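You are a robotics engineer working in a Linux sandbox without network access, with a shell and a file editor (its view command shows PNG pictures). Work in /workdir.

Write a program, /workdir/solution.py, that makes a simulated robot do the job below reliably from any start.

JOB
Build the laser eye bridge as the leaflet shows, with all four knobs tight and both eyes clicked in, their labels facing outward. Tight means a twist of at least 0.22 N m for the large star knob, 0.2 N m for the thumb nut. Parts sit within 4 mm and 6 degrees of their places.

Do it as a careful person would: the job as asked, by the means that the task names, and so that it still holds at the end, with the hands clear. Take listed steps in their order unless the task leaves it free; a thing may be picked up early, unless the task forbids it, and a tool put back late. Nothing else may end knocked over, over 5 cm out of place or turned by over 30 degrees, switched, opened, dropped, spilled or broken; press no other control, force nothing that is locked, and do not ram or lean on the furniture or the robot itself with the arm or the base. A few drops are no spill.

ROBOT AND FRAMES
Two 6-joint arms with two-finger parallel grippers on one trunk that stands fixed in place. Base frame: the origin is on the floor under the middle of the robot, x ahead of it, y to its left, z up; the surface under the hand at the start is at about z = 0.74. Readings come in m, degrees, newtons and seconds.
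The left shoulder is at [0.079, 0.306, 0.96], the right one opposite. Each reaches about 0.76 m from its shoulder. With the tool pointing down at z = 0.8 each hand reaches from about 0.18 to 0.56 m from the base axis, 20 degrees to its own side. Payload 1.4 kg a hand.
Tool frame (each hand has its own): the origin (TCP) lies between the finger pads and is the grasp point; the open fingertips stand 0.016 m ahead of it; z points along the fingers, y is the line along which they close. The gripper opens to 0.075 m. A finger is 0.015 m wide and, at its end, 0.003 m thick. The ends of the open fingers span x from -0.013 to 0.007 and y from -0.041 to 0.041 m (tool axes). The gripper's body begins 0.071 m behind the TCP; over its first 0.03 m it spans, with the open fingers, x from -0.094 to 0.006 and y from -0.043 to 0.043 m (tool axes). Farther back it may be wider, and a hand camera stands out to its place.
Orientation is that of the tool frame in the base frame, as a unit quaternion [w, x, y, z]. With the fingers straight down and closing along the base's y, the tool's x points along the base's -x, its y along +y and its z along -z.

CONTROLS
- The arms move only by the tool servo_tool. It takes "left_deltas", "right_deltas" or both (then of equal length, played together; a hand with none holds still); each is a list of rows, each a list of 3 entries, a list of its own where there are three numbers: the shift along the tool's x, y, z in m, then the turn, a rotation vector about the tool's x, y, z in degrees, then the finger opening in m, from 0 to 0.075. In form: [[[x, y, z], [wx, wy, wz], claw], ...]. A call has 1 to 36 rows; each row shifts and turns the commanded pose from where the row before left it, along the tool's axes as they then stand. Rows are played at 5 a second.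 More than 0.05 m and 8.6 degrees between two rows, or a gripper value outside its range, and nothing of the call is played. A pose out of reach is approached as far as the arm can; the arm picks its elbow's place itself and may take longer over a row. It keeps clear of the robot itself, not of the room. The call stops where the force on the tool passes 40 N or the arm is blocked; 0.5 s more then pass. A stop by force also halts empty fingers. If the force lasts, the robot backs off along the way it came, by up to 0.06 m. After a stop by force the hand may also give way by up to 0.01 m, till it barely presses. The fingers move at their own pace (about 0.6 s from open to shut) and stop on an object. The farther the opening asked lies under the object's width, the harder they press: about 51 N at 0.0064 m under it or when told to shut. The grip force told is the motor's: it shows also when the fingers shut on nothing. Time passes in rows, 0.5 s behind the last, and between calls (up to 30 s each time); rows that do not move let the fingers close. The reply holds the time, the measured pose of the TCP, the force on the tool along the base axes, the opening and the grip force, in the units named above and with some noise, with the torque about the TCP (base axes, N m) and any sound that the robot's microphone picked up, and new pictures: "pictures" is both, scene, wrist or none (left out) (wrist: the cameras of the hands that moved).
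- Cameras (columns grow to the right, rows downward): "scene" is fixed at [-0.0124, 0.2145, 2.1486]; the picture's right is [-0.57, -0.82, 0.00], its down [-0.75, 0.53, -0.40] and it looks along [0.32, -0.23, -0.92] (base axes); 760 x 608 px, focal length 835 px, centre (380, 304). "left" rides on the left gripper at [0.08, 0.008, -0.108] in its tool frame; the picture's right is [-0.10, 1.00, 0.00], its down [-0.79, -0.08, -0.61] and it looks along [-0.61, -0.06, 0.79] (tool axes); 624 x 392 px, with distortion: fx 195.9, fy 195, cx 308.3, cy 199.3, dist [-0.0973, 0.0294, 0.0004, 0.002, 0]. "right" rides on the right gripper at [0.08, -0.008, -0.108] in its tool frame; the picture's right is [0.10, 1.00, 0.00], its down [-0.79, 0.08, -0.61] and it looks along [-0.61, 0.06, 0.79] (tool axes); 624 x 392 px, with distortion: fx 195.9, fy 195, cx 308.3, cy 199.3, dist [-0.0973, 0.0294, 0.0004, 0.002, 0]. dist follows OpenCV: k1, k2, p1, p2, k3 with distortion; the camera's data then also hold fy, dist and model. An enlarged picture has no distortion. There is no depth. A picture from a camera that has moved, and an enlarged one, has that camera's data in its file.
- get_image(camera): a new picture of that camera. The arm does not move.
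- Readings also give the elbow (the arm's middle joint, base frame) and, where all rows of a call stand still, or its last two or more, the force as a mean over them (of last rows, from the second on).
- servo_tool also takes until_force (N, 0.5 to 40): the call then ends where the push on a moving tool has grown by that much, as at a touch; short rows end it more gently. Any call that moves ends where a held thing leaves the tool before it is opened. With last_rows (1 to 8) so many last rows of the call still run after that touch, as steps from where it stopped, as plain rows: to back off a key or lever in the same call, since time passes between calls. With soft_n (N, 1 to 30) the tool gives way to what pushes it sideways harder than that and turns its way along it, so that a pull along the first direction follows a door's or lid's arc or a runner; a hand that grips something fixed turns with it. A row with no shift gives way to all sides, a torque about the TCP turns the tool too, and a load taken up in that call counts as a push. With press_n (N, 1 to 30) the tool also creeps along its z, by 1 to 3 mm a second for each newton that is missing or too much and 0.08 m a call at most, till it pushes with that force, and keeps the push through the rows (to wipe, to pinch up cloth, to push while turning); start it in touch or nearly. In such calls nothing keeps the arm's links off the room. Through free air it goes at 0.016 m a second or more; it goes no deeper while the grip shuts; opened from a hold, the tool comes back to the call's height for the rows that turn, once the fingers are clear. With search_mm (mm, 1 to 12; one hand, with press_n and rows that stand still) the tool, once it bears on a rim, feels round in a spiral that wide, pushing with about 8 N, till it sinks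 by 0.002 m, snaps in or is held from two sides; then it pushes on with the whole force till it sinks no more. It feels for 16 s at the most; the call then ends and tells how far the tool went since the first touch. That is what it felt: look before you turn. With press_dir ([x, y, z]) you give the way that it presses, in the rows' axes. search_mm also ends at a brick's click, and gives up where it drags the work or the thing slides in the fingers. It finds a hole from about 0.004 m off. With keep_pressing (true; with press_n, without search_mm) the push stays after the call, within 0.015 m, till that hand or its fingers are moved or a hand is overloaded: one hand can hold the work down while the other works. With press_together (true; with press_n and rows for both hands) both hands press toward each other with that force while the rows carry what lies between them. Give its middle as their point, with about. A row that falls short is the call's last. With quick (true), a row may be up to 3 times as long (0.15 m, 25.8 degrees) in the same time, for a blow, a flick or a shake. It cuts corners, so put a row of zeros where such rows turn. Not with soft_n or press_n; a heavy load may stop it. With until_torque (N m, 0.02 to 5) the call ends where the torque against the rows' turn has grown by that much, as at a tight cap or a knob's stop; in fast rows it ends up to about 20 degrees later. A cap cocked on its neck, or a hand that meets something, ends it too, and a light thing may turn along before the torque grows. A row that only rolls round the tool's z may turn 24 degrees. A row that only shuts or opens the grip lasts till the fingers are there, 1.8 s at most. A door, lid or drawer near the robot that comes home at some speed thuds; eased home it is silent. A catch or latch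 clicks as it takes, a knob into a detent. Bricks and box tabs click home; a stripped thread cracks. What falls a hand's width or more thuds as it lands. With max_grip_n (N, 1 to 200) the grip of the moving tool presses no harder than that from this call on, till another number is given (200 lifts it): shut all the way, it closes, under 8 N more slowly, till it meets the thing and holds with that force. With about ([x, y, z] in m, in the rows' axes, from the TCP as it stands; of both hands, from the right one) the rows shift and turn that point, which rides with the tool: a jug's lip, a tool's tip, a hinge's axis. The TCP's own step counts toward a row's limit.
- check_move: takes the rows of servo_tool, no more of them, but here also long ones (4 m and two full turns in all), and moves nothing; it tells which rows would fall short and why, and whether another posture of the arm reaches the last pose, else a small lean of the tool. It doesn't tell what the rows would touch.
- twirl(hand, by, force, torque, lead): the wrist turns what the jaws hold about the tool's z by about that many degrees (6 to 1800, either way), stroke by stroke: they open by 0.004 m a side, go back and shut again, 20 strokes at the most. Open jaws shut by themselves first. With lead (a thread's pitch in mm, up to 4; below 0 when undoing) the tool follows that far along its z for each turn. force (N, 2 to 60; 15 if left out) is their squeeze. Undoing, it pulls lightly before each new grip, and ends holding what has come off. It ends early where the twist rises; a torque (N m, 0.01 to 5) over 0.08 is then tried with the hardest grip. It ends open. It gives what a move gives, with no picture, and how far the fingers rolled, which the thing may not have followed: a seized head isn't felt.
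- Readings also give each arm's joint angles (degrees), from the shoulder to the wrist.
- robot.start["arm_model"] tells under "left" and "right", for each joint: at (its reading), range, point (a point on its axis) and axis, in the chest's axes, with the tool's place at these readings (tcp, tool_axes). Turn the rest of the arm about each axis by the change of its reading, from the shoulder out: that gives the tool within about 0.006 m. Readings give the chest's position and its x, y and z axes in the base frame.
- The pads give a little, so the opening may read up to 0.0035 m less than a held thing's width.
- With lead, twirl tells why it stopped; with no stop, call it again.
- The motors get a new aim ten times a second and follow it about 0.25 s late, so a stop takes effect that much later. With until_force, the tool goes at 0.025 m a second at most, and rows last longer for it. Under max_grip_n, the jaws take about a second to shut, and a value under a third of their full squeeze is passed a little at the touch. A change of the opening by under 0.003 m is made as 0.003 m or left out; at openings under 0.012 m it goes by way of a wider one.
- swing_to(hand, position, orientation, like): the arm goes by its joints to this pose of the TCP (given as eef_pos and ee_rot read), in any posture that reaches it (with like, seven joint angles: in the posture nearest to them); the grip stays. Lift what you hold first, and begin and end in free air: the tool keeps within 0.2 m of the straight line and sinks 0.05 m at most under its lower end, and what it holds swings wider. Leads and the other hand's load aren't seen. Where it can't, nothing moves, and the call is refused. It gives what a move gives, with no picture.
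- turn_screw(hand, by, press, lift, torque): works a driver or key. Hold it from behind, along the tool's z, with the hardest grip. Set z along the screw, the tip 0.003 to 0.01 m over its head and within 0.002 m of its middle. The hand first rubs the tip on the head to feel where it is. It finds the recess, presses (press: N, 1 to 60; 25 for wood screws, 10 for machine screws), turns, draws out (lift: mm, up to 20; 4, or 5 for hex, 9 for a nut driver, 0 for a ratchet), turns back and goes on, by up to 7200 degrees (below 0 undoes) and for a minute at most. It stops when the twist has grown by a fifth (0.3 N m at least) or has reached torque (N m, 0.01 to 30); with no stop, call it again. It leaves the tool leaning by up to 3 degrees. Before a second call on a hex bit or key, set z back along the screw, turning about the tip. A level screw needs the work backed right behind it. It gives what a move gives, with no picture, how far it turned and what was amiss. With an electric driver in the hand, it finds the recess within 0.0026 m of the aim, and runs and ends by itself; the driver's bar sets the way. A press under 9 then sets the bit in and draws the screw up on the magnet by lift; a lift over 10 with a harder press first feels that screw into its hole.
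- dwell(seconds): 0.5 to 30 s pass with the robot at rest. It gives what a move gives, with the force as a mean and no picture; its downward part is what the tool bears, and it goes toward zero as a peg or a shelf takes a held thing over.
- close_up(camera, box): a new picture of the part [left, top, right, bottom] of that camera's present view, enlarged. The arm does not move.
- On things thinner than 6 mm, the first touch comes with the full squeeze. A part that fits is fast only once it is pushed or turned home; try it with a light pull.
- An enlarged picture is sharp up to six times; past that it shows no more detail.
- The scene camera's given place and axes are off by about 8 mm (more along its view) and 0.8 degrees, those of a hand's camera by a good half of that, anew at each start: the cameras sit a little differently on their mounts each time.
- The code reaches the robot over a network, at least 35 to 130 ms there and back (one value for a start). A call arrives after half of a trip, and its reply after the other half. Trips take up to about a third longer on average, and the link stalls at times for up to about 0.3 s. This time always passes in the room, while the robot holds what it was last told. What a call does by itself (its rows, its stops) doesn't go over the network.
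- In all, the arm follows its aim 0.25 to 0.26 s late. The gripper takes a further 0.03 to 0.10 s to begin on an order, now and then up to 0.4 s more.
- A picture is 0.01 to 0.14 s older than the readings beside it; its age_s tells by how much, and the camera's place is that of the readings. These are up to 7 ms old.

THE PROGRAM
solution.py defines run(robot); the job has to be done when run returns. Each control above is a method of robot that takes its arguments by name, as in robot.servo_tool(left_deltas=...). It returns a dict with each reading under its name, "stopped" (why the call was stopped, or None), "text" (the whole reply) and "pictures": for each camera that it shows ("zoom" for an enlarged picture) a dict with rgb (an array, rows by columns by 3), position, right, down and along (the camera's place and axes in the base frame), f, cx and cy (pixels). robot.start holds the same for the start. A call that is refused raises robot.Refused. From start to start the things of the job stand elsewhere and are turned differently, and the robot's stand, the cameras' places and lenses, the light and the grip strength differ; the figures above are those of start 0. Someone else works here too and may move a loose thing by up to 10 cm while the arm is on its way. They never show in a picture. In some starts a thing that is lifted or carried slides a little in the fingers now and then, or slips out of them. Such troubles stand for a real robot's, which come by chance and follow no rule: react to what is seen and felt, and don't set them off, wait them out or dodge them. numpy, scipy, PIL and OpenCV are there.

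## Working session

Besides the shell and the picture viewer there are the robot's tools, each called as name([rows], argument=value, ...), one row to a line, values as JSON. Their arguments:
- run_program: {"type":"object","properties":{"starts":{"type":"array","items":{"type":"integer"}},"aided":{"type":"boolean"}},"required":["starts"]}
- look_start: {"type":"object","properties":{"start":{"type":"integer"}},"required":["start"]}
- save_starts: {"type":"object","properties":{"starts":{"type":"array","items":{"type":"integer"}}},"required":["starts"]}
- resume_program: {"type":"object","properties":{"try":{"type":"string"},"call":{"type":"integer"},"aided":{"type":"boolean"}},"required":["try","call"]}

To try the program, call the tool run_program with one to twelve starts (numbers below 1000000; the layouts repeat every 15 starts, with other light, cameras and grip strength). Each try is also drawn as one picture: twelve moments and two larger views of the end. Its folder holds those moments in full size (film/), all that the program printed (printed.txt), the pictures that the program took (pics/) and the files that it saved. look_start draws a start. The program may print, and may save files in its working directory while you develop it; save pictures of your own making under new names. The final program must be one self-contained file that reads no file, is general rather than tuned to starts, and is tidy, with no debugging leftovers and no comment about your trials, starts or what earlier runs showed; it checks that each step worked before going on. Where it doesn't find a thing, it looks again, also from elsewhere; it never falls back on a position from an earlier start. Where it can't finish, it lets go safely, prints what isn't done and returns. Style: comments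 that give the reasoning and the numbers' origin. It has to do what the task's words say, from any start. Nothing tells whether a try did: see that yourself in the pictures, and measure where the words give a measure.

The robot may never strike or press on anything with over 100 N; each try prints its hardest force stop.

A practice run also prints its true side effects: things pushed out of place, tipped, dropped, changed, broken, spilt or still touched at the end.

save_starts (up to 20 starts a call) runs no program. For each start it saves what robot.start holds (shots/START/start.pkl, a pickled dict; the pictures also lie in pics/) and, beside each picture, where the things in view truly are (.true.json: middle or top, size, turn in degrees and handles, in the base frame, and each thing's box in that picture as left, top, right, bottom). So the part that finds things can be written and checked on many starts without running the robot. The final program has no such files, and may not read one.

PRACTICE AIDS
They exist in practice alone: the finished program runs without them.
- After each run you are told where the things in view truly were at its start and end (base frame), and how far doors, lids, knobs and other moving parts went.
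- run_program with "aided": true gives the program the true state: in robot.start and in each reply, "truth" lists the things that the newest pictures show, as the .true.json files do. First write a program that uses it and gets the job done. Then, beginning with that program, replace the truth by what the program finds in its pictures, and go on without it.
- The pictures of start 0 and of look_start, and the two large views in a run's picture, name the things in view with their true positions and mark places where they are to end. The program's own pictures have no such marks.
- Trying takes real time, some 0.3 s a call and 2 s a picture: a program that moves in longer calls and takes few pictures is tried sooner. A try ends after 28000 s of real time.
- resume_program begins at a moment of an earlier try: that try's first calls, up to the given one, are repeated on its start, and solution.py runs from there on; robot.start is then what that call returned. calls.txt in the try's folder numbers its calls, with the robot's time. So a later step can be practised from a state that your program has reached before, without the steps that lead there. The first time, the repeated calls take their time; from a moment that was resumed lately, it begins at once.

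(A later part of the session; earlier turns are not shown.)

```bash
cd /workdir && cat src/30_things.py src/45_blobs.py
```

```text
# ----------------------------------------------------------------------------------------------
# The things, in millimetres, as measured on enlarged pictures. Each has its origin at the middle
# of its foot and stands as in the finished bridge: x along the bar, y away from the eyes, z up.
# ----------------------------------------------------------------------------------------------

SOCKET_X, STUD_X, FRAME_Y, POCKET_Y = 125., 45., -22.5, -22.5
PLATE_TOP, FRAME_TOP, SOCKET_FLOOR, SOCKET_TOP = 8., 12.8, 10., 35.9
POST_FOOT, POST_BODY, POST_TOP = 27.2, 111., 154.
SPACER_TOP, BAR_TOP, BAR_STUD_TOP = 18., 16., 28.5
TAB_BOTTOM, TAB_TOP, POCKET_TOP, POCKET_FLOOR = 54.5, 58., 22.1, 4.

# The middle of a finger's rounded end, in the tool frame. A grasp puts this point on the part.
PINCH = np.array([-1.5, 0., 7.]) * MM


def base_shape():
    shape = Shape().mark(rectangle(319, 93.95, PLATE_TOP - 0.7, 0, -7.65), tint=(1, -0.7, 1), weight=0.5)
    shape.solid(np.vstack([rectangle(319, 93.6, z, 0, -7.53) for z in (0, PLATE_TOP - 0.9)]))
    shape.mark(rectangle(119.7, 15.7, PLATE_TOP, 0, 18.05), tint=DARK)                   # the name plate
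    for x in (-SOCKET_X, SOCKET_X):
        shape.block(32, -16, 16, PLATE_TOP, SOCKET_TOP, x).mark(rectangle(15.15, 15.15, SOCKET_TOP, x), weight=0.5)
    outer = np.array([rectangle(149.8, 33.75, z, 0, FRAME_Y) for z in (PLATE_TOP, FRAME_TOP)])
    inner = np.array([rectangle(141.4, 25.3, PLATE_TOP, 0, FRAME_Y), rectangle(142.6, 27.2, FRAME_TOP, 0, FRAME_Y)])
    shape.loft(outer, crease=0, tint=DARK, solid=False)
    walls = unit(np.cross(UP, np.roll(inner[0], -1, 0) - inner[0]))
    shape.edges(inner[0], np.roll(inner[0], -1, 0), walls, -UP, 0, DARK)
    shape.edges(inner[1], np.roll(inner[1], -1, 0), walls, UP, 0, DARK, 0.4)
    for i in range(4):
        shape.solid(np.vstack([outer[:, [i - 1, i]], inner[:, [i - 1, i]]]).reshape(-1, 3))
    return shape


def leaflet_shape():
    """An A3 board that leans back by 34 degrees."""
    back, high = 297 * np.sin(34 * DEG), 297 * np.cos(34 * DEG)
    face = np.array([[-210, 0, 0], [210, 0, 0], [210, back, high], [-210, back, high]])
    foot = rectangle(420, back, 0, 0, back / 2)
    return Shape().mark(face, unit([0, -high, back]), tint=(1, 1, 1)).solid(np.vstack([face, foot]))


def stud_shape(bottom, top):
    rings = [circle(7.6, bottom), circle(7.6, top - 1.5), circle(5.9, top)]
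    return Shape().loft(rings, 0.3, [0], weight=0.7)


def post_shape():
    """Polished, it mirrors the table, and parts of its outline melt into it."""
    shape = Shape(contrast=0.8).add(stud_shape(POST_BODY, POST_TOP), np.eye(4))
    shape.loft([circle(18.9, POST_FOOT), circle(18.9, POST_BODY - 0.5), circle(17.9, POST_BODY)], crease=0.3)
    return shape.loft([rectangle(side, side, z) for side, z in ((8.3, 0), (12, 1.9), (12, POST_FOOT))], skip=[2])


def bar_shape():
    shape = Shape().block(290, -8.9, 8.9, 0, BAR_TOP, crease=0.4)
    for side in (-1, 1):
        shape.mark(circle(9.5, BAR_TOP, side * SOCKET_X), tint=DARK, weight=0.6)
        shape.add(stud_shape(BAR_TOP, BAR_STUD_TOP), shift(side * STUD_X * MM))
    return shape


def knob_shape(diameter, lobes, tint):
    """A head with six lobes and rounded edges on a bright collar."""
    steps = ((2.9, 14), (0.9, 14.45), (0, 15.45), (0, 24.55), (0.9, 25.55), (2.9, 26))
    shape = Shape().loft([circle(diameter - less, z, lobes=lobes, n=72) for less, z in steps], 0, tint=tint)
    return shape.loft([circle(18.9, 0), circle(18.9, 14)], 0, [1], weight=0.5)


def hanger_shape():
    shape = Shape().block(29.7, -13.35, 13.35, TAB_BOTTOM, TAB_TOP).mark(circle(9.9, TAB_TOP))
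    shape.block(29.7, 9.7, 13.35, 43.2, TAB_BOTTOM, skip=[1])
    shape.block(29.7, -13.35, -9.6, POCKET_TOP, TAB_BOTTOM, skip=[0, 1])
    return shape.block(47.2, -35.6, -9.4, 0, POCKET_TOP).mark(rectangle(43.2, 20.2, POCKET_TOP, 0, POCKET_Y))


def eye_shape():
    rings = [rectangle(39.9 - less, 16.9 - less, z) for less, z in ((2.8, 0), (0, 1.4), (0, 48.6), (2.8, 50))]
    return Shape().loft(rings, 0.3, tint=DARK)


def finger_shape(side):
    """Rows: z, back edge, inner and outer face (from the pad's plane), in the tool frame."""
    rows = ((-51.4, -92, .55, 24), (-37.4, -58, .55, 18.2), (-23.4, -39, .55, 12.3), (-11.4, -28, .55, 7.5),
            (0.6, -20.7, .55, 5.5), (11.6, -11.2, .55, 3.5), (14.6, -5.5, .1, 2))
    rings = [rectangle(5.4 - x, outer - inner, z, (5.4 + x) / 2, side * (inner + outer) / 2)
             for z, x, inner, outer in rows]
    shape = Shape().loft(rings, 0, [0], False, tint=DARK)
    for i in (0, 2, 4):
        shape.solid(np.vstack(rings[i:i + 3]))
    return shape.solid(np.vstack([rectangle(108, 27, z, -48, side * 13.5) for z in (-80, -51)]))


FINGERS = {side: finger_shape(side) for side in (-1, 1)}
PALM = Shape().solid(np.vstack([rectangle(100, 90, z, -42) for z in (-105, -60)]))


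def hand_shape(width):
    shape = Shape().add(PALM, np.eye(4))
    for side, finger in FINGERS.items():
        shape.add(finger, shift(y=side * width / 2))
    return shape


def hand_balls(side):
    """Balls that fill the hand: x, y, z and radius, and how far each moves with the opening.

    Those away from the fingertips are a few millimetres too large, as errors of tilt count more there.
    """
    balls = []
    for z, radius, xs in ((14, 1.5, (4.5, -0.5, -5.5)), (10, 2, (4, -3, -10)), (4, 2.6, (3.5, -6, -15.5)),
                          (-3, 3.2, (3, -9, -20)), (-11, 4.2, (2, -11, -24)), (-20, 6, (1, -15, -31)),
                          (-30, 8.5, (-1, -21, -41)), (-42, 11.5, (-3, -26, -47, -66)),
                          (-56, 14, (-5, -32, -59, -86)), (-71, 15, (-5, -33, -61, -89))):
        balls += [(x, sign * radius, z, radius, sign / 2) for x in xs for sign in (-1, 1)]
    balls += [(x, y, -80, 17, 0) for x in (-7, -34, -61, -88) for y in (-29, 0, 29)]          # palm
    balls += [(-44, 0, z, 35, 0) for z in (-105, -135, -165, -195)] + [(-86, 0, -97, 21, 0)]  # body
    balls += [(x, side * 5, -121, 9, 0) for x in (0, 17, 34, 51, 68)]                         # camera's stalk
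    balls += [(86 + x, side * 8 + y, -117 + z, 6, 0)                                          # its cube
              for x, z in ((13, 2), (-2, 13), (-13, -2), (2, -13)) for y in (-9, 9)] + [(86, side * 8, -117, 14, 0)]
    balls = np.array(balls, float)
    return balls[:, :3] * MM, balls[:, 3] * MM, balls[:, 4]


class Obstacles:
    """Boxes, each with a pose, half sizes, a radius for its upright edges and a skin all round."""

    def __init__(self, rows=()):
        self.rows = list(rows)
        self.back = inverse(np.array([row[0] for row in self.rows]).reshape(-1, 4, 4)).astype(np.float32)
        self.sizes = np.array([row[1:] for row in self.rows], np.float32).reshape(-1, 5)

    def distances(self, points, pick=slice(None)):
        back, sizes = self.back[pick], self.sizes[pick]
        flat = points.reshape(-1, 3).astype(np.float32)
        x, y, z = (np.abs(flat @ back[:, i, :3].T + back[:, i, 3]) - sizes[:, i] for i in range(3))
        side = np.hypot(np.maximum(x + sizes[:, 3], 0), np.maximum(y + sizes[:, 3], 0)) - sizes[:, 3]
        return (np.hypot(np.maximum(side, 0), np.maximum(z, 0)) - sizes[:, 4]).reshape(points.shape[:-1] + (-1,))

    def gap(self, centres, radii):
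        """Least free space round each set of balls, counted up to 3 cm."""
        middle = centres.reshape(-1, 3).mean(0)
        near = self.distances(middle) < (length(centres - middle) + radii).max() + 0.03
        if not near.any():
            return np.full(centres.shape[:-2], 0.03)
        return np.minimum((self.distances(centres, near).min(-1) - radii).min(-1), 0.03)


class Kind:
    """What is known about a sort of thing.

    boxes:  (x, y, z0, z1, size in x, size in y, round) that hold it, for keeping clear
    copies: the turns that leave it the same
    grips:  (pinch point, closing direction, width, cost); the hand may come from any side round
            that direction. Costs count against a plain, firm grasp.
    weight: in newtons, from how far the arm sags under it
    flips:  the axes of half turns that leave its outline the same, but move its `markings`
    stand:  how high over the table it is when upright
    """

    def __init__(self, name, colour, shape, boxes, copies=(np.eye(4),), grips=(), weight=0.3, flips=(), markings=(),
                 stand=0.):
        self.name, self.colour, self.shape, self.copies = name, colour, shape, np.array(copies)
        self.weight, self.markings, self.stand = weight, markings, stand
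        self.boxes = [(shift(x * MM, y * MM, (z0 + z1) / 2 * MM), a / 2 * MM, b / 2 * MM, (z1 - z0) / 2 * MM,
                       is_round * a / 2 * MM) for x, y, z0, z1, a, b, is_round in boxes]
        self.corners = np.vstack(shape.hulls)
        volumes = [a * b * c for _, a, b, c, _ in self.boxes]
        self.middle = np.average([box[0][:3, 3] for box in self.boxes], 0, volumes)
        self.radius = length(self.corners - self.middle).max()
        self.flips = np.array([np.eye(4)] + [about(self.middle, turn(axis, np.pi)) for axis in flips])
        self.balls = self.fill()
        self.rests = [self.resting(np.eye(4), (0, 0))]
        if grips:
            self.grasps, self.widths, self.costs = self.all_grasps(grips)
            self.rests = self.all_rests()
            self.steady_rests = ([T for T in self.rests if self.tipping_angle(T) > 12 * DEG]
                                 or [T for T in self.rests if abs(T[2, 2]) < 0.05])

    def obstacles(self, T, skin=0.):
        return [(T @ pose, a, b, c, radius, skin) for pose, a, b, c, radius in self.boxes]

    def fill(self):
        """Points on the thing's hull pieces, 12 mm apart at most."""
        points = []
        for pose, a, b, c, radius in self.boxes:
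            steps = [np.linspace(-h, h, 2 + int(h / 0.006)) for h in (a, b, c)]
            grid = np.array(list(itertools.product(*steps)))
            if radius:
                grid[:, :2] = unit(grid[:, :2]) * np.minimum(length(grid[:, :2]), radius)[:, None]
            points.append(place(pose, grid))
        return np.vstack(points)

    def all_grasps(self, grips):
        """Tool poses in the thing's frame, every 5 degrees round each grip, where the hand has room."""
        centres, radii, opens = hand_balls(0)
        body, found = Obstacles(self.obstacles(np.eye(4))), []
        for point, axis, width, cost in grips:
            axis = unit(axis)
            x = unit(np.cross(axis, UP if abs(axis[2]) < 0.9 else [0, 1, 0]))
            start = frame(np.c_[x, axis, np.cross(x, axis)], np.array(point) * MM)
            poses = start @ turn(1, np.arange(0, 360, 5) * DEG) @ frame(p=-PINCH)
            balls = centres + np.outer(opens * (width + 3) * MM, [0, 1, 0])
            free = body.gap(balls @ np.swapaxes(poses[:, :3, :3], 1, 2) + poses[:, None, :3, 3], radii) > 0
            found += [(pose, width * MM, cost) for pose in poses[free]]
        return (np.array(column) for column in zip(*found))

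    def all_rests(self):
        """Poses in which it can lie on the table, with its middle over the origin."""
        hull, ups = ConvexHull(self.corners), []
        for corners, plane in zip(hull.points[hull.simplices], hull.equations):
            sides = np.cross(np.roll(corners, -1, 0) - corners, self.middle - corners) @ plane[:3]
            new = all((self.copies[:, :3, :3] @ up @ -plane[:3]).max() < 0.97 for up in ups)
            if new and (sides.min() > -1e-9 or sides.max() < 1e-9):
                ups.append(-plane[:3])
        return [self.resting(frame(Rotation.align_vectors([UP], [up])[0].as_matrix()), (0, 0))
                for up in sorted(ups, key=lambda up: -up[2])]

    def tipping_angle(self, T):
        corners, middle = place(T, self.corners), place(T, self.middle)
        foot = ConvexHull(corners[corners[:, 2] < corners[:, 2].min() + 0.2 * MM, :2], qhull_options="QJ")
        return np.arctan2(-(foot.equations @ np.r_[middle[:2], 1]).max(), middle[2] - TABLE)

    def resting(self, T, xy):
        """On the table, turned as T and with its middle over xy."""
        R = T[:3, :3]
        z = TABLE + self.stand * (R[2, 2] > 0.9) - (self.corners @ R[2]).min()
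        return frame(R, np.r_[np.asarray(xy)[:2] - (R @ self.middle)[:2], z])

    def settled(self, T):
        """T without the errors of height and tilt, if it is near a way to rest on the table."""
        ups = np.array([R @ rest[2, :3] for rest in self.rests for R in self.copies[:, :3, :3]]) @ T[:3, :3].T
        tilt = Rotation.align_vectors([UP], [ups[ups[:, 2].argmax()]])[0]
        pose = self.resting(frame(tilt.as_matrix()) @ T, place(T, self.middle))
        return pose if tilt.magnitude() < 5 * DEG and length(pose[:3, 3] - T[:3, 3]) < 7 * MM else T

    def nearest(self, T, other):
        """Of the poses that have the same outline as T, the one nearest to another."""
        poses = (T @ self.copies[:, None] @ self.flips).reshape(-1, 4, 4)
        return poses[np.abs(poses - other).sum((1, 2)).argmin()]

    def headings(self, T, step):
        """Turns about the upright, in steps, that make T look different."""
        alike = (self.copies[:, :3, :3] @ T[2, :3] @ T[2, :3] > 0.999).sum()
        return np.arange(0, 2 * np.pi / alike - 1e-6, step)


def turns(count):
    return turn(2, np.arange(count) * 2 * np.pi / count)


def level_axis(degrees):
    return np.array([np.cos(degrees * DEG), np.sin(degrees * DEG), 0.])


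def both_ways(grips):
    return [(point, sign * np.array(axis), width, cost) for point, axis, width, cost in grips for sign in (1, -1)]


def knob_kind(name, colour, diameter, lobes, flats, tint):
    kind = Kind(name, colour, knob_shape(diameter, lobes, tint),
                [(0, 0, 0, 14, 19, 19, True), (0, 0, 14, 26.5, flats + 1, flats + 1, True)], turns(6),
                [((0, 0, 21), Y, flats, 0), ((0, 0, 15), Y, flats, 1), ((0, 0, 20), X, diameter, 1.5),
                 ((0, 4, 20), X, diameter, 1.7), ((0, -4, 20), X, diameter, 1.7)])
    # Tipped over, it lies on its collar and on one lobe or two; it can also stand on its rim or its head.
    leans = [(np.arctan2(14, (across - 19) / 2), roll) for across, roll in ((diameter, 0), (flats, 30))]
    kind.rests[1:] = [kind.resting(turn(1, lean) @ turn(2, roll * DEG), (0, 0))
                      for lean, roll in leans + [(np.pi / 2, 30), (np.pi, 0)]]
    return kind


def marking(pairs, normal, tint, least):
    return Marking(np.swapaxes(pairs, 0, 1) * MM, normal, np.array(tint), least)


X, Y = level_axis(0), level_axis(90)
# Pairs of points on a marking and beside it. Between them the logarithm of the colour changes
# along `tint`; the least change that counts is under half of what the pictures show.
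Marking = namedtuple("Marking", "points normal tint least")
PATTERN = marking([((x, y, 15), (x, np.sign(y) * 10.3, 15)) for x in np.arange(-58, 59, 2.3) for y in (-5, -2, 2, 5)],
                  UP, (-1, 1, 0), 0.06)
LABEL = marking([((x, -8.5, z), (x, -8.5, 50 - z)) for x in range(-10, 11, 4) for z in (32, 36, 40)],
                -Y, (0, 1, 0), 0.4)
WINDOW = marking([((x, y, 0), (np.sign(x) * 16.5, y, 0)) for x in (-9, -5, 5, 9) for y in (-2, -1, 0, 1, 2)],
                 -UP, (1, -0.5, -0.5), 0.15)
BASE = Kind("base", "grey", base_shape(),
            [(0, -7.5, 0, PLATE_TOP, 320, 94, False), (0, FRAME_Y, 0, FRAME_TOP, 150, 34, False)]
            + [(x, 0, 0, SOCKET_TOP, 32, 32, False) for x in (-SOCKET_X, SOCKET_X)]
            + [(x, y, 0, 13, 10, 10, True) for x in (-149, 149) for y in (-44, 29)])
# As an obstacle the leaning board is a stair of boxes.
LEAFLET = Kind("leaflet", "grey", leaflet_shape(),
               [(0, 85 + z / 3, z, z + 15, 424, 170 - z / 1.5, False) for z in range(0, 120, 15)]
               + [(0, 125, 120, 250, 424, 90, False)])
RACK_FLOOR = 6 * MM
RACK_HOLES = [shift(x * MM, 0, RACK_FLOOR) for x in (-30, 30)]
RACK = Kind("rack", "grey", Shape().block(120.5, -30.2, 30.2, 0, 31.3), [(0, 0, 0, 32, 121, 61, False)], turns(2))
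# A pinch point 13 mm over the table keeps the fingertips 2 mm off it at any tilt. The strip is
# taken higher, to clear its frame. Grips off a round part's axis are for when it has fallen over.
STRIP = Kind("reflector strip", "orange", Shape().block(140, -12.05, 12.05, 0, 15, crease=0.5, tint=(1, -0.3, -0.7)),
             [(0, 0, 0, 15, 140, 24, False)], turns(2),
             [((x, 0, z), Y, 24, abs(x) / 60 + extra) for x in (-55, -35, -18, 0, 18, 35, 55)
              for z, extra in ((16, 0), (13, 0.2), (2, 0.2))]
             + both_ways([((x, y, 7.5), UP, 15, 0.3) for x in (-50, 0, 50) for y in (-4, 4)]),
             flips=[0], markings=[PATTERN])
POST = Kind("post", "grey", post_shape(),
            [(0, 0, 0, POST_FOOT, 12, 12, False), (0, 0, POST_FOOT, POST_BODY, 19, 19, True),
             (0, 0, POST_BODY, POST_TOP, 8, 8, True)], turns(4),
            [(88 * UP + off * level_axis(a + 90), level_axis(a), 19, abs(off) / 4)
             for a in range(0, 90, 10) for off in (0, -4, 4)], 2.2, stand=RACK_FLOOR)
POST.rests[1:] = POST.steady_rests
SPACER = Kind("spacer", "blue",
              Shape().loft([circle(23, 0), circle(23, SPACER_TOP)], 0.5, tint=(-0.6, -0.4, 1))
              .mark(circle(9, SPACER_TOP), tint=DARK).mark(circle(9, 0)[::-1], -UP, tint=DARK),
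              [(0, 0, 0, SPACER_TOP, 23, 23, True)],
              [*turns(36), *turns(36) @ about([0, 0, SPACER_TOP / 2 * MM], turn(0, np.pi))],
              [((0, 0, 13), Y, 23, 0), ((-3, 0, 11), Y, 23, 0.7), ((3, 0, 11), Y, 23, 0.7)])
# The bar often lies across the arm's reach, where only its round studs can be gripped.
BAR = Kind("cross bar", "grey", bar_shape(),
           [(0, 0, 0, BAR_TOP, 290, 18, False)]
           + [(x, 0, BAR_TOP, BAR_STUD_TOP, 8, 8, True) for x in (-STUD_X, STUD_X)], turns(2),
           [((x, 0, 13), Y, 18, abs(x) / 25) for x in (-15, 0, 15)]
           + both_ways([((0, y, 8), UP, 16, 0.3) for y in (-4, 4)])
           + [((STUD_X, 0, BAR_TOP + 12), level_axis(a), 8, 1 + abs(np.sin(a * DEG))) for a in range(0, 360, 10)], 2.2)
STAR_KNOB = knob_kind("star knob", "grey", 37.9, 2.79, 35.2, DARK)
THUMB_NUT = knob_kind("thumb nut", "red", 26.74, 1.92, 24.2, (1, -1, -0.5))
HANGER = Kind("hanger", "grey", hanger_shape(),
              [(0, POCKET_Y, 0, POCKET_TOP, 47.2, 26.2, False), (0, -11.5, POCKET_TOP, TAB_TOP, 30, 4, False),
               (0, 0, TAB_BOTTOM, TAB_TOP, 30, 27, False), (0, 11.5, 43, TAB_TOP, 30, 4, False)],
              grips=both_ways([((0, -12, 59), X, 30, 0), ((0, -6, 53), X, 30, 0.2), ((0, 0, 54), Y, 27, 0.2)]
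                              + [((0, y, z), X, 47.2, 0.4) for y, z in ((POCKET_Y, 14), (-17, 11), (-28, 11))]
                              + [((x, POCKET_Y, 12), Y, 26.2, 0.6) for x in (-22, 22)]))
EYE = Kind("laser eye", "grey", eye_shape(), [(0, 0, 0, 50, 40, 17, False)],
           grips=both_ways([((0, y, z), X, 40, 0) for y in (-4.5, 4.5) for z in (7, 25, 43)]
                           + [((x, y, 25), UP, 50, 0.2) for y in (-4.5, 4.5) for x in (-13, 0, 13)]
                           + [((x, 0, z), Y, 17, 0.1) for x, z in ((0, 8), (0, 42), (-12, 25), (12, 25))]),
           flips=[0, 1, 2], markings=[LABEL, WINDOW])


# ----------------------------------------------------------------------------------------------
# Whatever stands out from the table's colour
# ----------------------------------------------------------------------------------------------

CELL = 2 * MM
# All of the table that a hand can reach, and a margin.
GRID = np.stack(np.meshgrid(np.arange(0.17, 0.86, CELL), np.arange(-0.72, 0.72, CELL), [TABLE], indexing="ij"),
                -1)[:, :, 0]
Blob = namedtuple("Blob", "points colour")


class TableMap:
    """A view redrawn as the table seen from above; `seen` and `odd` mark its cells."""

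    def __init__(self, view, hidden):
        self.view = view
        self.pixels, depth = view.project(GRID)
        sharp = view.focal[0] * 4 * MM > depth * np.sqrt(length(GRID - view.T[:3, 3]) / (view.T[2, 3] - TABLE))
        self.seen = sharp & view.shows(GRID) & ~self.covers(hidden)
        shade = np.log(cv2.GaussianBlur(view.sample(self.pixels), (0, 0), 0.8) + 8)
        # The commonest colour is the table's; light and glare shift it slowly from place to place.
        self.change = shade - np.median(shade[self.seen] if self.seen.any() else shade[0], 0)
        for _ in range(2):
            plain = (self.seen & ~self.stands_out()).astype(np.float32)
            share = cv2.blur(plain, (61, 61))[..., None]
            self.change -= cv2.blur(self.change * plain[..., None], (61, 61)) / (share + 0.01)
        self.odd = self.seen & self.stands_out()

    def covers(self, mask):
        return self.view.sample(self.pixels, mask) > 0

    def stands_out(self):
        """Shadows keep the table's hue and take up to half of its light."""
        light = self.change.mean(2)
        less_green, hue = self.change @ [0.5, -1, 0.5], length(self.change - light[..., None])
        return (less_green > np.where(light < -0.3, 0.045, 0.07)) | (hue > 0.16) | (light > 0.3) | (light < -0.75)

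    def blobs(self, known):
        """The odd patches outside the mask `known`; the smallest part covers 4 square centimetres."""
        odd = (self.odd & ~self.covers(known)).astype(np.uint8)
        odd = cv2.morphologyEx(odd, cv2.MORPH_OPEN, np.ones((2, 2), np.uint8))
        count, labels = cv2.connectedComponents(cv2.dilate(odd, np.ones((3, 3), np.uint8)))
        labels[odd == 0] = 0
        for label in np.flatnonzero(np.bincount(labels.ravel(), minlength=count)[1:] * CELL ** 2 > 1.5e-4) + 1:
            red, green, blue = self.change[labels == label].T
            colours = np.select([blue - red > 0.3, (red - green > 0.5) & (blue - green < -0.1), red - green > 0.65],
                                ["blue", "orange", "red"], "grey")
            for colour in np.unique(colours):
                points = GRID[labels == label][colours == colour]
                if len(points) * CELL ** 2 > 1.2e-4:
                    yield Blob(points, str(colour))
```

```bash
cd /workdir && cat src/50_bench.py src/55_survey.py
```

```text
# ----------------------------------------------------------------------------------------------
# The bench: what stands where, looking at it, and moving through it
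# ----------------------------------------------------------------------------------------------

PARTS = {BAR: 1, STRIP: 1, POST: 2, HANGER: 2, EYE: 2, STAR_KNOB: 2, THUMB_NUT: 2, SPACER: 2}
FURNITURE = [(shift(0.5, 0, TABLE - 0.5), 2, 2, 0.5, 0, 0),           # the table
             (shift(0, 0, 0.8), 0.165, 0.47, 0.1, 0, 0)]              # the stand that carries the arms
# Until the table is surveyed, the hands stay over the height of a post and short of the leaflet's top.
UNSURVEYED = [(shift(0.6, 0, TABLE), 0.45, 1, 0.165, 0, 0), (shift(1, 0, TABLE), 0.25, 1, 0.26, 0, 0)]
BERTH = 0.02                    # kept from everything in transit; the arm cuts corners by about half of it
LEAST_REACH = 0.13              # nearer to the first joint's axis, a small step of the wrist swings the whole arm
# Ways to raise the hand before and after a transit: turns of shoulder, elbow and wrist.
RAISES = np.array([(0, *three, 0, 0) for three in ((0, 0, 0), (-7, 0, 7), (-15, 0, 15), (-15, 0, 0), (-35, 20, 15),
                                                   (-28, 0, 28), (-30, 0, 0), (-53, 25, 28), (-57, 15, 42))]) * DEG


class Thing:
    """A thing and its pose. It is loose while it is a part that is not built in yet, and `sure`
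    once no flip of that pose is in question."""

    def __init__(self, kind, T, built=False):
        self.kind, self.T, self.loose, self.sure = kind, T, kind in PARTS and not built, not kind.markings

    @property
    def middle(self):
        return place(self.T, self.kind.middle)

    def obstacles(self):
        rows = self.kind.obstacles(self.T, 0 if self.kind in PARTS or self.kind is BASE else 3 * MM)
        if self.kind is BAR and not self.loose:         # a curtain under it: a hand there could not rise
            rows.append((self.T @ shift(z=-0.07), SOCKET_X * MM, 2 * MM, 0.07, 0, 0))
        return rows


class SceneCamera:
    name = "scene"

    def __init__(self, robot):
        self.camera_pose = given_pose(robot.start["pictures"]["scene"])
        self.lens = self.view(robot.start["pictures"]["scene"])

    def view(self, picture):
        return View(picture, self.name, self.camera_pose)


class Bench:
    def __init__(self, robot):
        self.robot, self.scene = robot, SceneCamera(robot)
        self.arms = [Arm(robot, "left"), Arm(robot, "right")]
        self.things, self.unknown = [], UNSURVEYED
        self.lost = []                  # things that a close look has not found where they were thought to be
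        self.chance = np.random.default_rng(0)

    def all_of(self, kind):
        return [thing for thing in self.things if thing.kind is kind]

    def forget(self, thing):
        self.things.remove(thing)
        self.lost.append(thing)

    def around(self, point, radius, without=()):
        """Shapes and poses of the things that come within `radius` of a point."""
        return [(thing.kind.shape, thing.T) for thing in self.things
                if thing not in without and length(thing.middle - point) < radius + thing.kind.radius]

    # -- pictures ------------------------------------------------------------------------------

    def look(self, camera, points=None, margin=0.):
        """A new picture, enlarged round the given points if there are any."""
        if points is None:
            picture = self.robot.get_image(camera=camera.name)["pictures"][camera.name]
        else:
            lens = camera.lens
            lens.T = camera.camera_pose
            pixels = np.clip(lens.project(points)[0], 0, lens.size)
            low, high = pixels.min(0), pixels.max(0)
            size = (high - low + 2 * lens.pixels(np.mean(points, 0), margin)) / lens.size
            size = np.clip(size.max(), 1 / 6, 0.98) * lens.size            # sharp up to six times
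            corner = np.clip((low + high - size) / 2, 0, lens.size - size)
            box = [int(value) for value in (*corner, *(corner + size))]
            picture = self.robot.close_up(camera=camera.name, box=box)["pictures"]["zoom"]
        view = camera.view(picture)
        for arm in self.arms:
            if arm is not camera:
                centres, radii = arm.all_balls()
                view.paint_balls(view.mask, centres, radii + 0.01)
        return view

    def postures(self, arm):
        """Random postures with a fairly upright hand over the table, and their tool poses."""
        low, high = np.array([[-85, -15, 31, 10, -45, -85], [85, 75, 130, 78, 45, 85]]) * DEG
        links = self.chance.uniform(low, high, (40000, 6))
        tools = arm.true.tool(links)
        good = (np.abs(tools[:, 2, 3] - TABLE - 0.18) < 0.14) & (tools[:, 2, 2] < -np.cos(50 * DEG))
        return links[good], tools[good]

    def vantages(self, points, normals, without=(), count=3):
        """Takes a hand to one place after another from which it sees well the points on faces with
        these normals, and yields its arm there."""
        options = []
        for arm in self.arms:
            links, tools = self.postures(arm)
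            eyes = (tools @ arm.true.mount)[:, :3, 3]
            sight = eyes[:, None] - points
            worth = (np.clip((unit(sight) * normals).sum(2), 0.3, 0.65) - 0.3) / np.maximum(length(sight), 0.2)
            best = np.argsort(-worth.mean(1))[:2000]
            worth = worth[best] * arm.sees(tools[best], points, OPEN)
            order = np.argsort(-worth.mean(1))[:400]
            order = order[self.obstacles().gap(*arm.balls(links[best[order]], OPEN)) > 0.025][:80]
            for i, each in zip(best[order], worth[order]):
                for shape, T in self.around(points.mean(0), 0.15, without):
                    each = each * ~shape.hides(place(inverse(T), points), place(inverse(T), eyes[i]))
                options.append((each.mean() - 0.02 * length(links[i] - arm.links), arm, links[i], eyes[i]))
        for _ in range(count):
            if options:
                _, arm, links, eye = max(options, key=lambda option: option[0])
                options = [option for option in options if length(option[3] - eye) > 0.07]
                self.go(arm, links, OPEN)
                yield arm

    # -- moving --------------------------------------------------------------------------------

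    def obstacles(self, without=(), arm=None):
        """All but the given things; for an arm, also the other arm."""
        rows = FURNITURE + self.unknown
        for thing in self.things:
            if thing not in without and all(thing is not each.held for each in self.arms):
                rows = rows + thing.obstacles()
        for other in self.arms:
            if arm is not None and other is not arm:
                centres, radii = other.all_balls()
                rows = rows + [(frame(p=centre), 0, 0, 0, 0, radius + 0.02)
                               for centre, radius in zip(centres, radii) if radius > 0.03]
                rows.append((other.tool @ shift(z=-0.05), 0.1, 0.07, 0.07, 0, 0))
        return Obstacles(rows)

    def route(self, arm, goal, berth):
        """Joint-space corners of a free way to `goal`, if any: direct, else over raised or random waypoints."""
        obstacles, load, width = self.obstacles(arm=arm), arm.load, arm.width
        ends = np.array([arm.aim, goal])
        tips, gaps = arm.true.tool(ends)[:, :3, 3], obstacles.gap(*arm.balls(ends, width, load))
        least_reach, checked = min(wrist_reach(ends).min() - 0.01, LEAST_REACH), {}

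        def free(a, b):
            key = (a.tobytes(), b.tobytes())
            if key not in checked:
                path = np.linspace(a, b, 3 + int(np.abs(b - a) @ [1, 1, 1, 0.6, 0.6, 0.3] / (2 * DEG)))
                # Near a tight end the berth may be less; it has to widen on the way out.
                away = length(arm.true.tool(path)[:, None, :3, 3] - tips)
                need = np.minimum((gaps + 0.2 * np.maximum(away - 0.02, 0)).min(1), berth) - 2 * MM
                checked[key] = wrist_reach(path).min() > least_reach and all(
                    (obstacles.gap(*arm.balls(path[part::4], width, load)) >= need[part::4]).all()
                    for part in (2, 0, 1, 3) if part < len(path))
            return checked[key]

        def raised(links):
            return np.clip(links + RAISES, np.minimum(links, JOINT_LOW), np.maximum(links, JOINT_HIGH))

        def extent(way):
            return length(np.diff(way, axis=0)).sum()

        starts, finishes = ([via for via in raised(end) if free(end, via)] for end in ends)
        ways = sorted(([ends[0], a, b, goal] for a, b in itertools.product(starts, finishes)), key=extent)
        detours = []
        for _, a, b, _ in itertools.islice(itertools.cycle(ways), 80):
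            via = np.clip((a + b) / 2 + self.chance.normal([0, -20, 10, 0, 0, 0], 18) * DEG, JOINT_LOW, JOINT_HIGH)
            detours.append([ends[0], a, via, b, goal])
        return next((way for way in ways + sorted(detours, key=extent) if all(map(free, way[1:-2], way[2:-1]))), None)

    def go(self, arm, goal, opening=None):
        """Takes an arm to the given links, after the other has made room."""
        for other in self.arms:
            if other is not arm and goal is not arm.home:
                self.park(other)
        if not arm.held and opening is not None and opening < arm.opening:
            arm.grip(opening)
        for share in (1, 0.5, 0.25):            # a narrow way is taken slowly, so that corners are cut less
            way = self.route(arm, goal, share * BERTH)
            if way:
                break
        else:
            raise Mishap("there is no free way for the %s hand" % arm.name)
        arm.drive(arm.paced(way, max(share, 0.4)))
        if not arm.held and opening is not None and opening > arm.opening:
            arm.grip(opening)

    def park(self, arm):
        if np.abs(arm.links - arm.home).max() > 5 * DEG:
            self.go(arm, arm.home)


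# ----------------------------------------------------------------------------------------------
# Finding the things
# ----------------------------------------------------------------------------------------------

def propped(kind, found, view, others):
    """A fit that lets the thing lean, as it does if it has fallen onto another. With so much freedom
    a wrong pose can look fair, so only a sure one counts."""
    middle = frame(p=place(found.T, kind.middle))
    free = steady_fit(kind.shape, found.T, [view], spread(8, 12), others=others, axes=middle)
    lowest = place(free.T, kind.corners)[:, 2].min() - TABLE
    return free if free.quality > 0.75 and -5 * MM < lowest < 0.04 else found


class Survey:
    def __init__(self, bench):
        self.bench, self.refuted = bench, []

    def catch_up(self):
        """Looks whether someone has moved things, and searches for those that were lost."""
        lost, self.bench.lost = self.bench.lost, []
        self.refuted += lost
        self.scan(self.bench.scene)
        for thing in lost:
            self.find([thing.kind], thing.middle)

    def missing(self):
        wanted = {BASE: 1, LEAFLET: 1, RACK: 1, **PARTS}
        return [kind for kind, count in wanted.items() if len(self.bench.all_of(kind)) < count]

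    def viewpoints(self, near=None):
        """The scene camera, a close look round the place `near`, and the hands' cameras from high over the table."""
        bench = self.bench
        for arm in bench.arms:
            bench.park(arm)
        yield bench.scene
        if near is not None:
            yield from bench.vantages(np.r_[near[:2], TABLE] + MM * circle(120, 0, n=12), UP, count=2)
        stops = []
        for arm, (heading, out, tilt) in itertools.product(bench.arms, (
                (-25, 0.28, 15), (15, 0.28, 15), (-55, 0.3, 10), (-40, 0.42, 25), (0, 0.42, 25), (40, 0.3, 10))):
            heading *= arm.side * DEG
            T = frame(p=np.r_[arm.shoulder[:2], 1.] + out * level_axis(heading / DEG)) @ pointing(heading, tilt * DEG)
            stops.append((0 if near is None else length(place(T, [0, 0, 0.28]) - near), arm, arm.true.links(T)))
        for _, arm, links in sorted(stops, key=lambda stop: stop[0]):
            try:
                bench.go(arm, links)
                yield arm
            except Mishap:
                continue

    def find(self, kinds=None, near=None):
        """Looks from more and more places till none of the kinds is missing."""
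        cameras = self.viewpoints(near)
        while any(kinds is None or kind in kinds for kind in self.missing()):
            camera = next(cameras, None)
            if camera is None:
                return False
            self.scan(camera)
        return True

    def scan(self, camera):
        """Forgets loose things that are not where they were, and puts names to unexplained patches."""
        bench = self.bench
        wide = bench.look(camera)
        for arm in bench.arms:
            if arm.held:
                wide.paint(wide.mask, arm.held.kind.shape, arm.tool @ arm.in_hand, 4 * MM)
        table = TableMap(wide, wide.mask)
        for thing in list(bench.things):
            movable = thing.kind is RACK or thing.loose and thing.kind is not POST
            if movable and camera is bench.scene and self.filled(table, thing.kind, thing.T, thing) < 0.3:
                bench.things.remove(thing)
        for rack in bench.all_of(RACK):
            self.posts_in(rack, camera)
        # The base comes first: the cameras are calibrated on it before anything else is measured.
        tried, calibrated = [], bool(bench.all_of(BASE))
        while True:
            wanted = [kind for kind in self.missing() if calibrated or kind is BASE]
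            known = np.zeros_like(wide.mask)
            for thing in bench.things:
                wide.paint(known, thing.kind.shape, thing.T, 4 * MM if thing.kind in PARTS else 7 * MM)
            blobs = [blob for blob in table.blobs(known) if self.suspects(blob, wanted)
                     and not any(colour == blob.colour and length(blob.points.mean(0) - middle) < 6 * MM
                                 for middle, colour in tried)]
            if not blobs:
                return
            blob = max(blobs, key=lambda blob: len(blob.points))
            if not self.identify(camera, table, blob, self.suspects(blob, wanted)):
                tried.append((blob.points.mean(0), blob.colour))

    def filled(self, table, kind, T, thing=None):
        """The share of a thing's silhouette that stands out from the table; 1 if little of it is in view."""
        if any(thing is not None and arm.held is thing for arm in self.bench.arms):
            return 1.
        own, others = np.zeros((2,) + table.view.mask.shape, np.uint8)
        table.view.paint(own, kind.shape, T)
        for other in self.bench.things:
            if other is not thing:
                table.view.paint(others, other.kind.shape, other.T)
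        cells = table.covers(own)
        shown = cells & table.seen & ~table.covers(others)
        return table.odd[shown].mean() if shown.sum() > max(0.6 * cells.sum(), 20) else 1.

    @staticmethod
    def suspects(blob, kinds):
        """The kinds whose colour and size would make such a patch, even if half hidden or not alone."""
        area, span = len(blob.points) * CELL ** 2, length(np.ptp(blob.points, axis=0))
        return [kind for kind in kinds if kind.colour == blob.colour and span > 0.7 * kind.radius
                and (kind is LEAFLET) == (area > 0.045) and area > (0.012 if kind is BASE else 0)]

    def identify(self, camera, table, blob, kinds):
        bench, wide = self.bench, table.view
        view = wide if kinds == [LEAFLET] else bench.look(camera, blob.points[::3], 0.02)
        pixel, offsets = wide.project(blob.points)[0].mean(0), blob.points - blob.points.mean(0)
        long_way = np.linalg.eigh(offsets.T @ offsets)[1][:, 2]
        others = bench.around(blob.points.mean(0), 0.15 + length(offsets).max())
        sigma = spread([15, 15, 2], [0.4, 0.4, 10]) if len(bench.things) else spread(15, [2, 2, 10])
        best, score = None, FOUND - 0.25 * (kinds == [LEAFLET])         # a rough fit will do to keep clear of it
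        for usual in (True, False):
            for kind in kinds:
                for rest in kind.rests[:kind is not POST] if usual else kind.rests[1:]:
                    middle = wide.at_height(pixel, place(rest, kind.middle)[2])
                    poses = [kind.resting(turn(2, heading) @ rest, middle)
                             for heading in self.headings(kind, rest, long_way)]
                    radius = 0.012 + abs(length(offsets).max() - kind.radius)
                    if kind is LEAFLET:
                        poses, radius = self.leaflet_poses(blob), 0.14
                    found = locate(kind.shape, poses, [view], radius, sigma, others)
                    if 0.2 < found.quality < FOUND and kind in PARTS and camera is not bench.scene:
                        found = propped(kind, found, view, others)
                    if found.quality > score and self.plausible(kind, found, view, table):
                        best, score = Thing(kind, found.T), found.quality
            if score > 0.8:
                break
        if best:
            bench.things.append(best)
            if best.kind is RACK:
                self.posts_in(best, camera if bench.all_of(POST) else None)
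        return best

    def plausible(self, kind, found, view, table):
        """A find has to rest on a good part of the outline and to cover an odd patch of the table.
        The scene camera is not to repeat what a closer look has shown to be wrong."""
        middle = place(found.T, kind.middle)
        if view.camera == "scene" and any(thing.kind is kind and length(thing.middle - middle) < 0.015
                                          for thing in self.refuted):
            return False
        foot = found.T[:3, 3] if kind is LEAFLET else middle
        on_table = ((foot > GRID[0, 0]) & (foot < GRID[-1, -1]))[:2].all()
        if kind is LEAFLET and foot[0] < self.bench.all_of(BASE)[0].middle[0]:          # it stands behind the work
            return False
        return (on_table and found.support > 0.4 * len(outline(kind.shape, found.T, view, whole=True).points)
                and self.filled(table, kind, found.T) > (0.25 if kind is POST else 0.45))

    @staticmethod
    def headings(kind, rest, long_way):
        """A long thing lies along its patch; a compact one may be turned any way."""
        headings = kind.headings(rest, min(12 * DEG, 6 * MM / kind.radius))
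        corners = place(rest, kind.corners)[:, :2]
        sizes, axes = np.linalg.eigh(np.cov(corners.T))
        if sizes[1] > 6 * sizes[0] and kind.radius > 0.06:
            across = turn(2, headings)[:, :2, :2] @ axes[:, 0] @ long_way[:2]
            headings = headings[np.abs(across) < np.sin(12 * DEG)]
        return headings

    @staticmethod
    def leaflet_poses(blob):
        """The board stands on the near edge of its patch, apart from what touches it there, and faces the robot."""
        near = blob.points[blob.points[:, 0] < np.percentile(blob.points[:, 0], 40)]
        return frame(p=np.median(near, 0) - 0.025 * X) @ turn(2, np.arange(-120, -59, 2) * DEG)

    def posts_in(self, rack, camera):
        """A bright post makes no clear patch, so it is looked for in the rack's holes. Without a camera
        they are taken to be there; the hand that comes for one will see."""
        bench = self.bench
        for T in rack.T @ RACK_HOLES:
            if POST in self.missing() and all(length(post.T[:3, 3] - T[:3, 3]) > 0.02 for post in bench.all_of(POST)):
                if camera is None or steady_fit(POST.shape, T, [bench.look(camera, place(T, POST.corners), 0.02)],
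                                                spread(3, 1), others=bench.around(T[:3, 3], 0.15)).quality > FOUND:
                    bench.things.append(Thing(POST, T))
```

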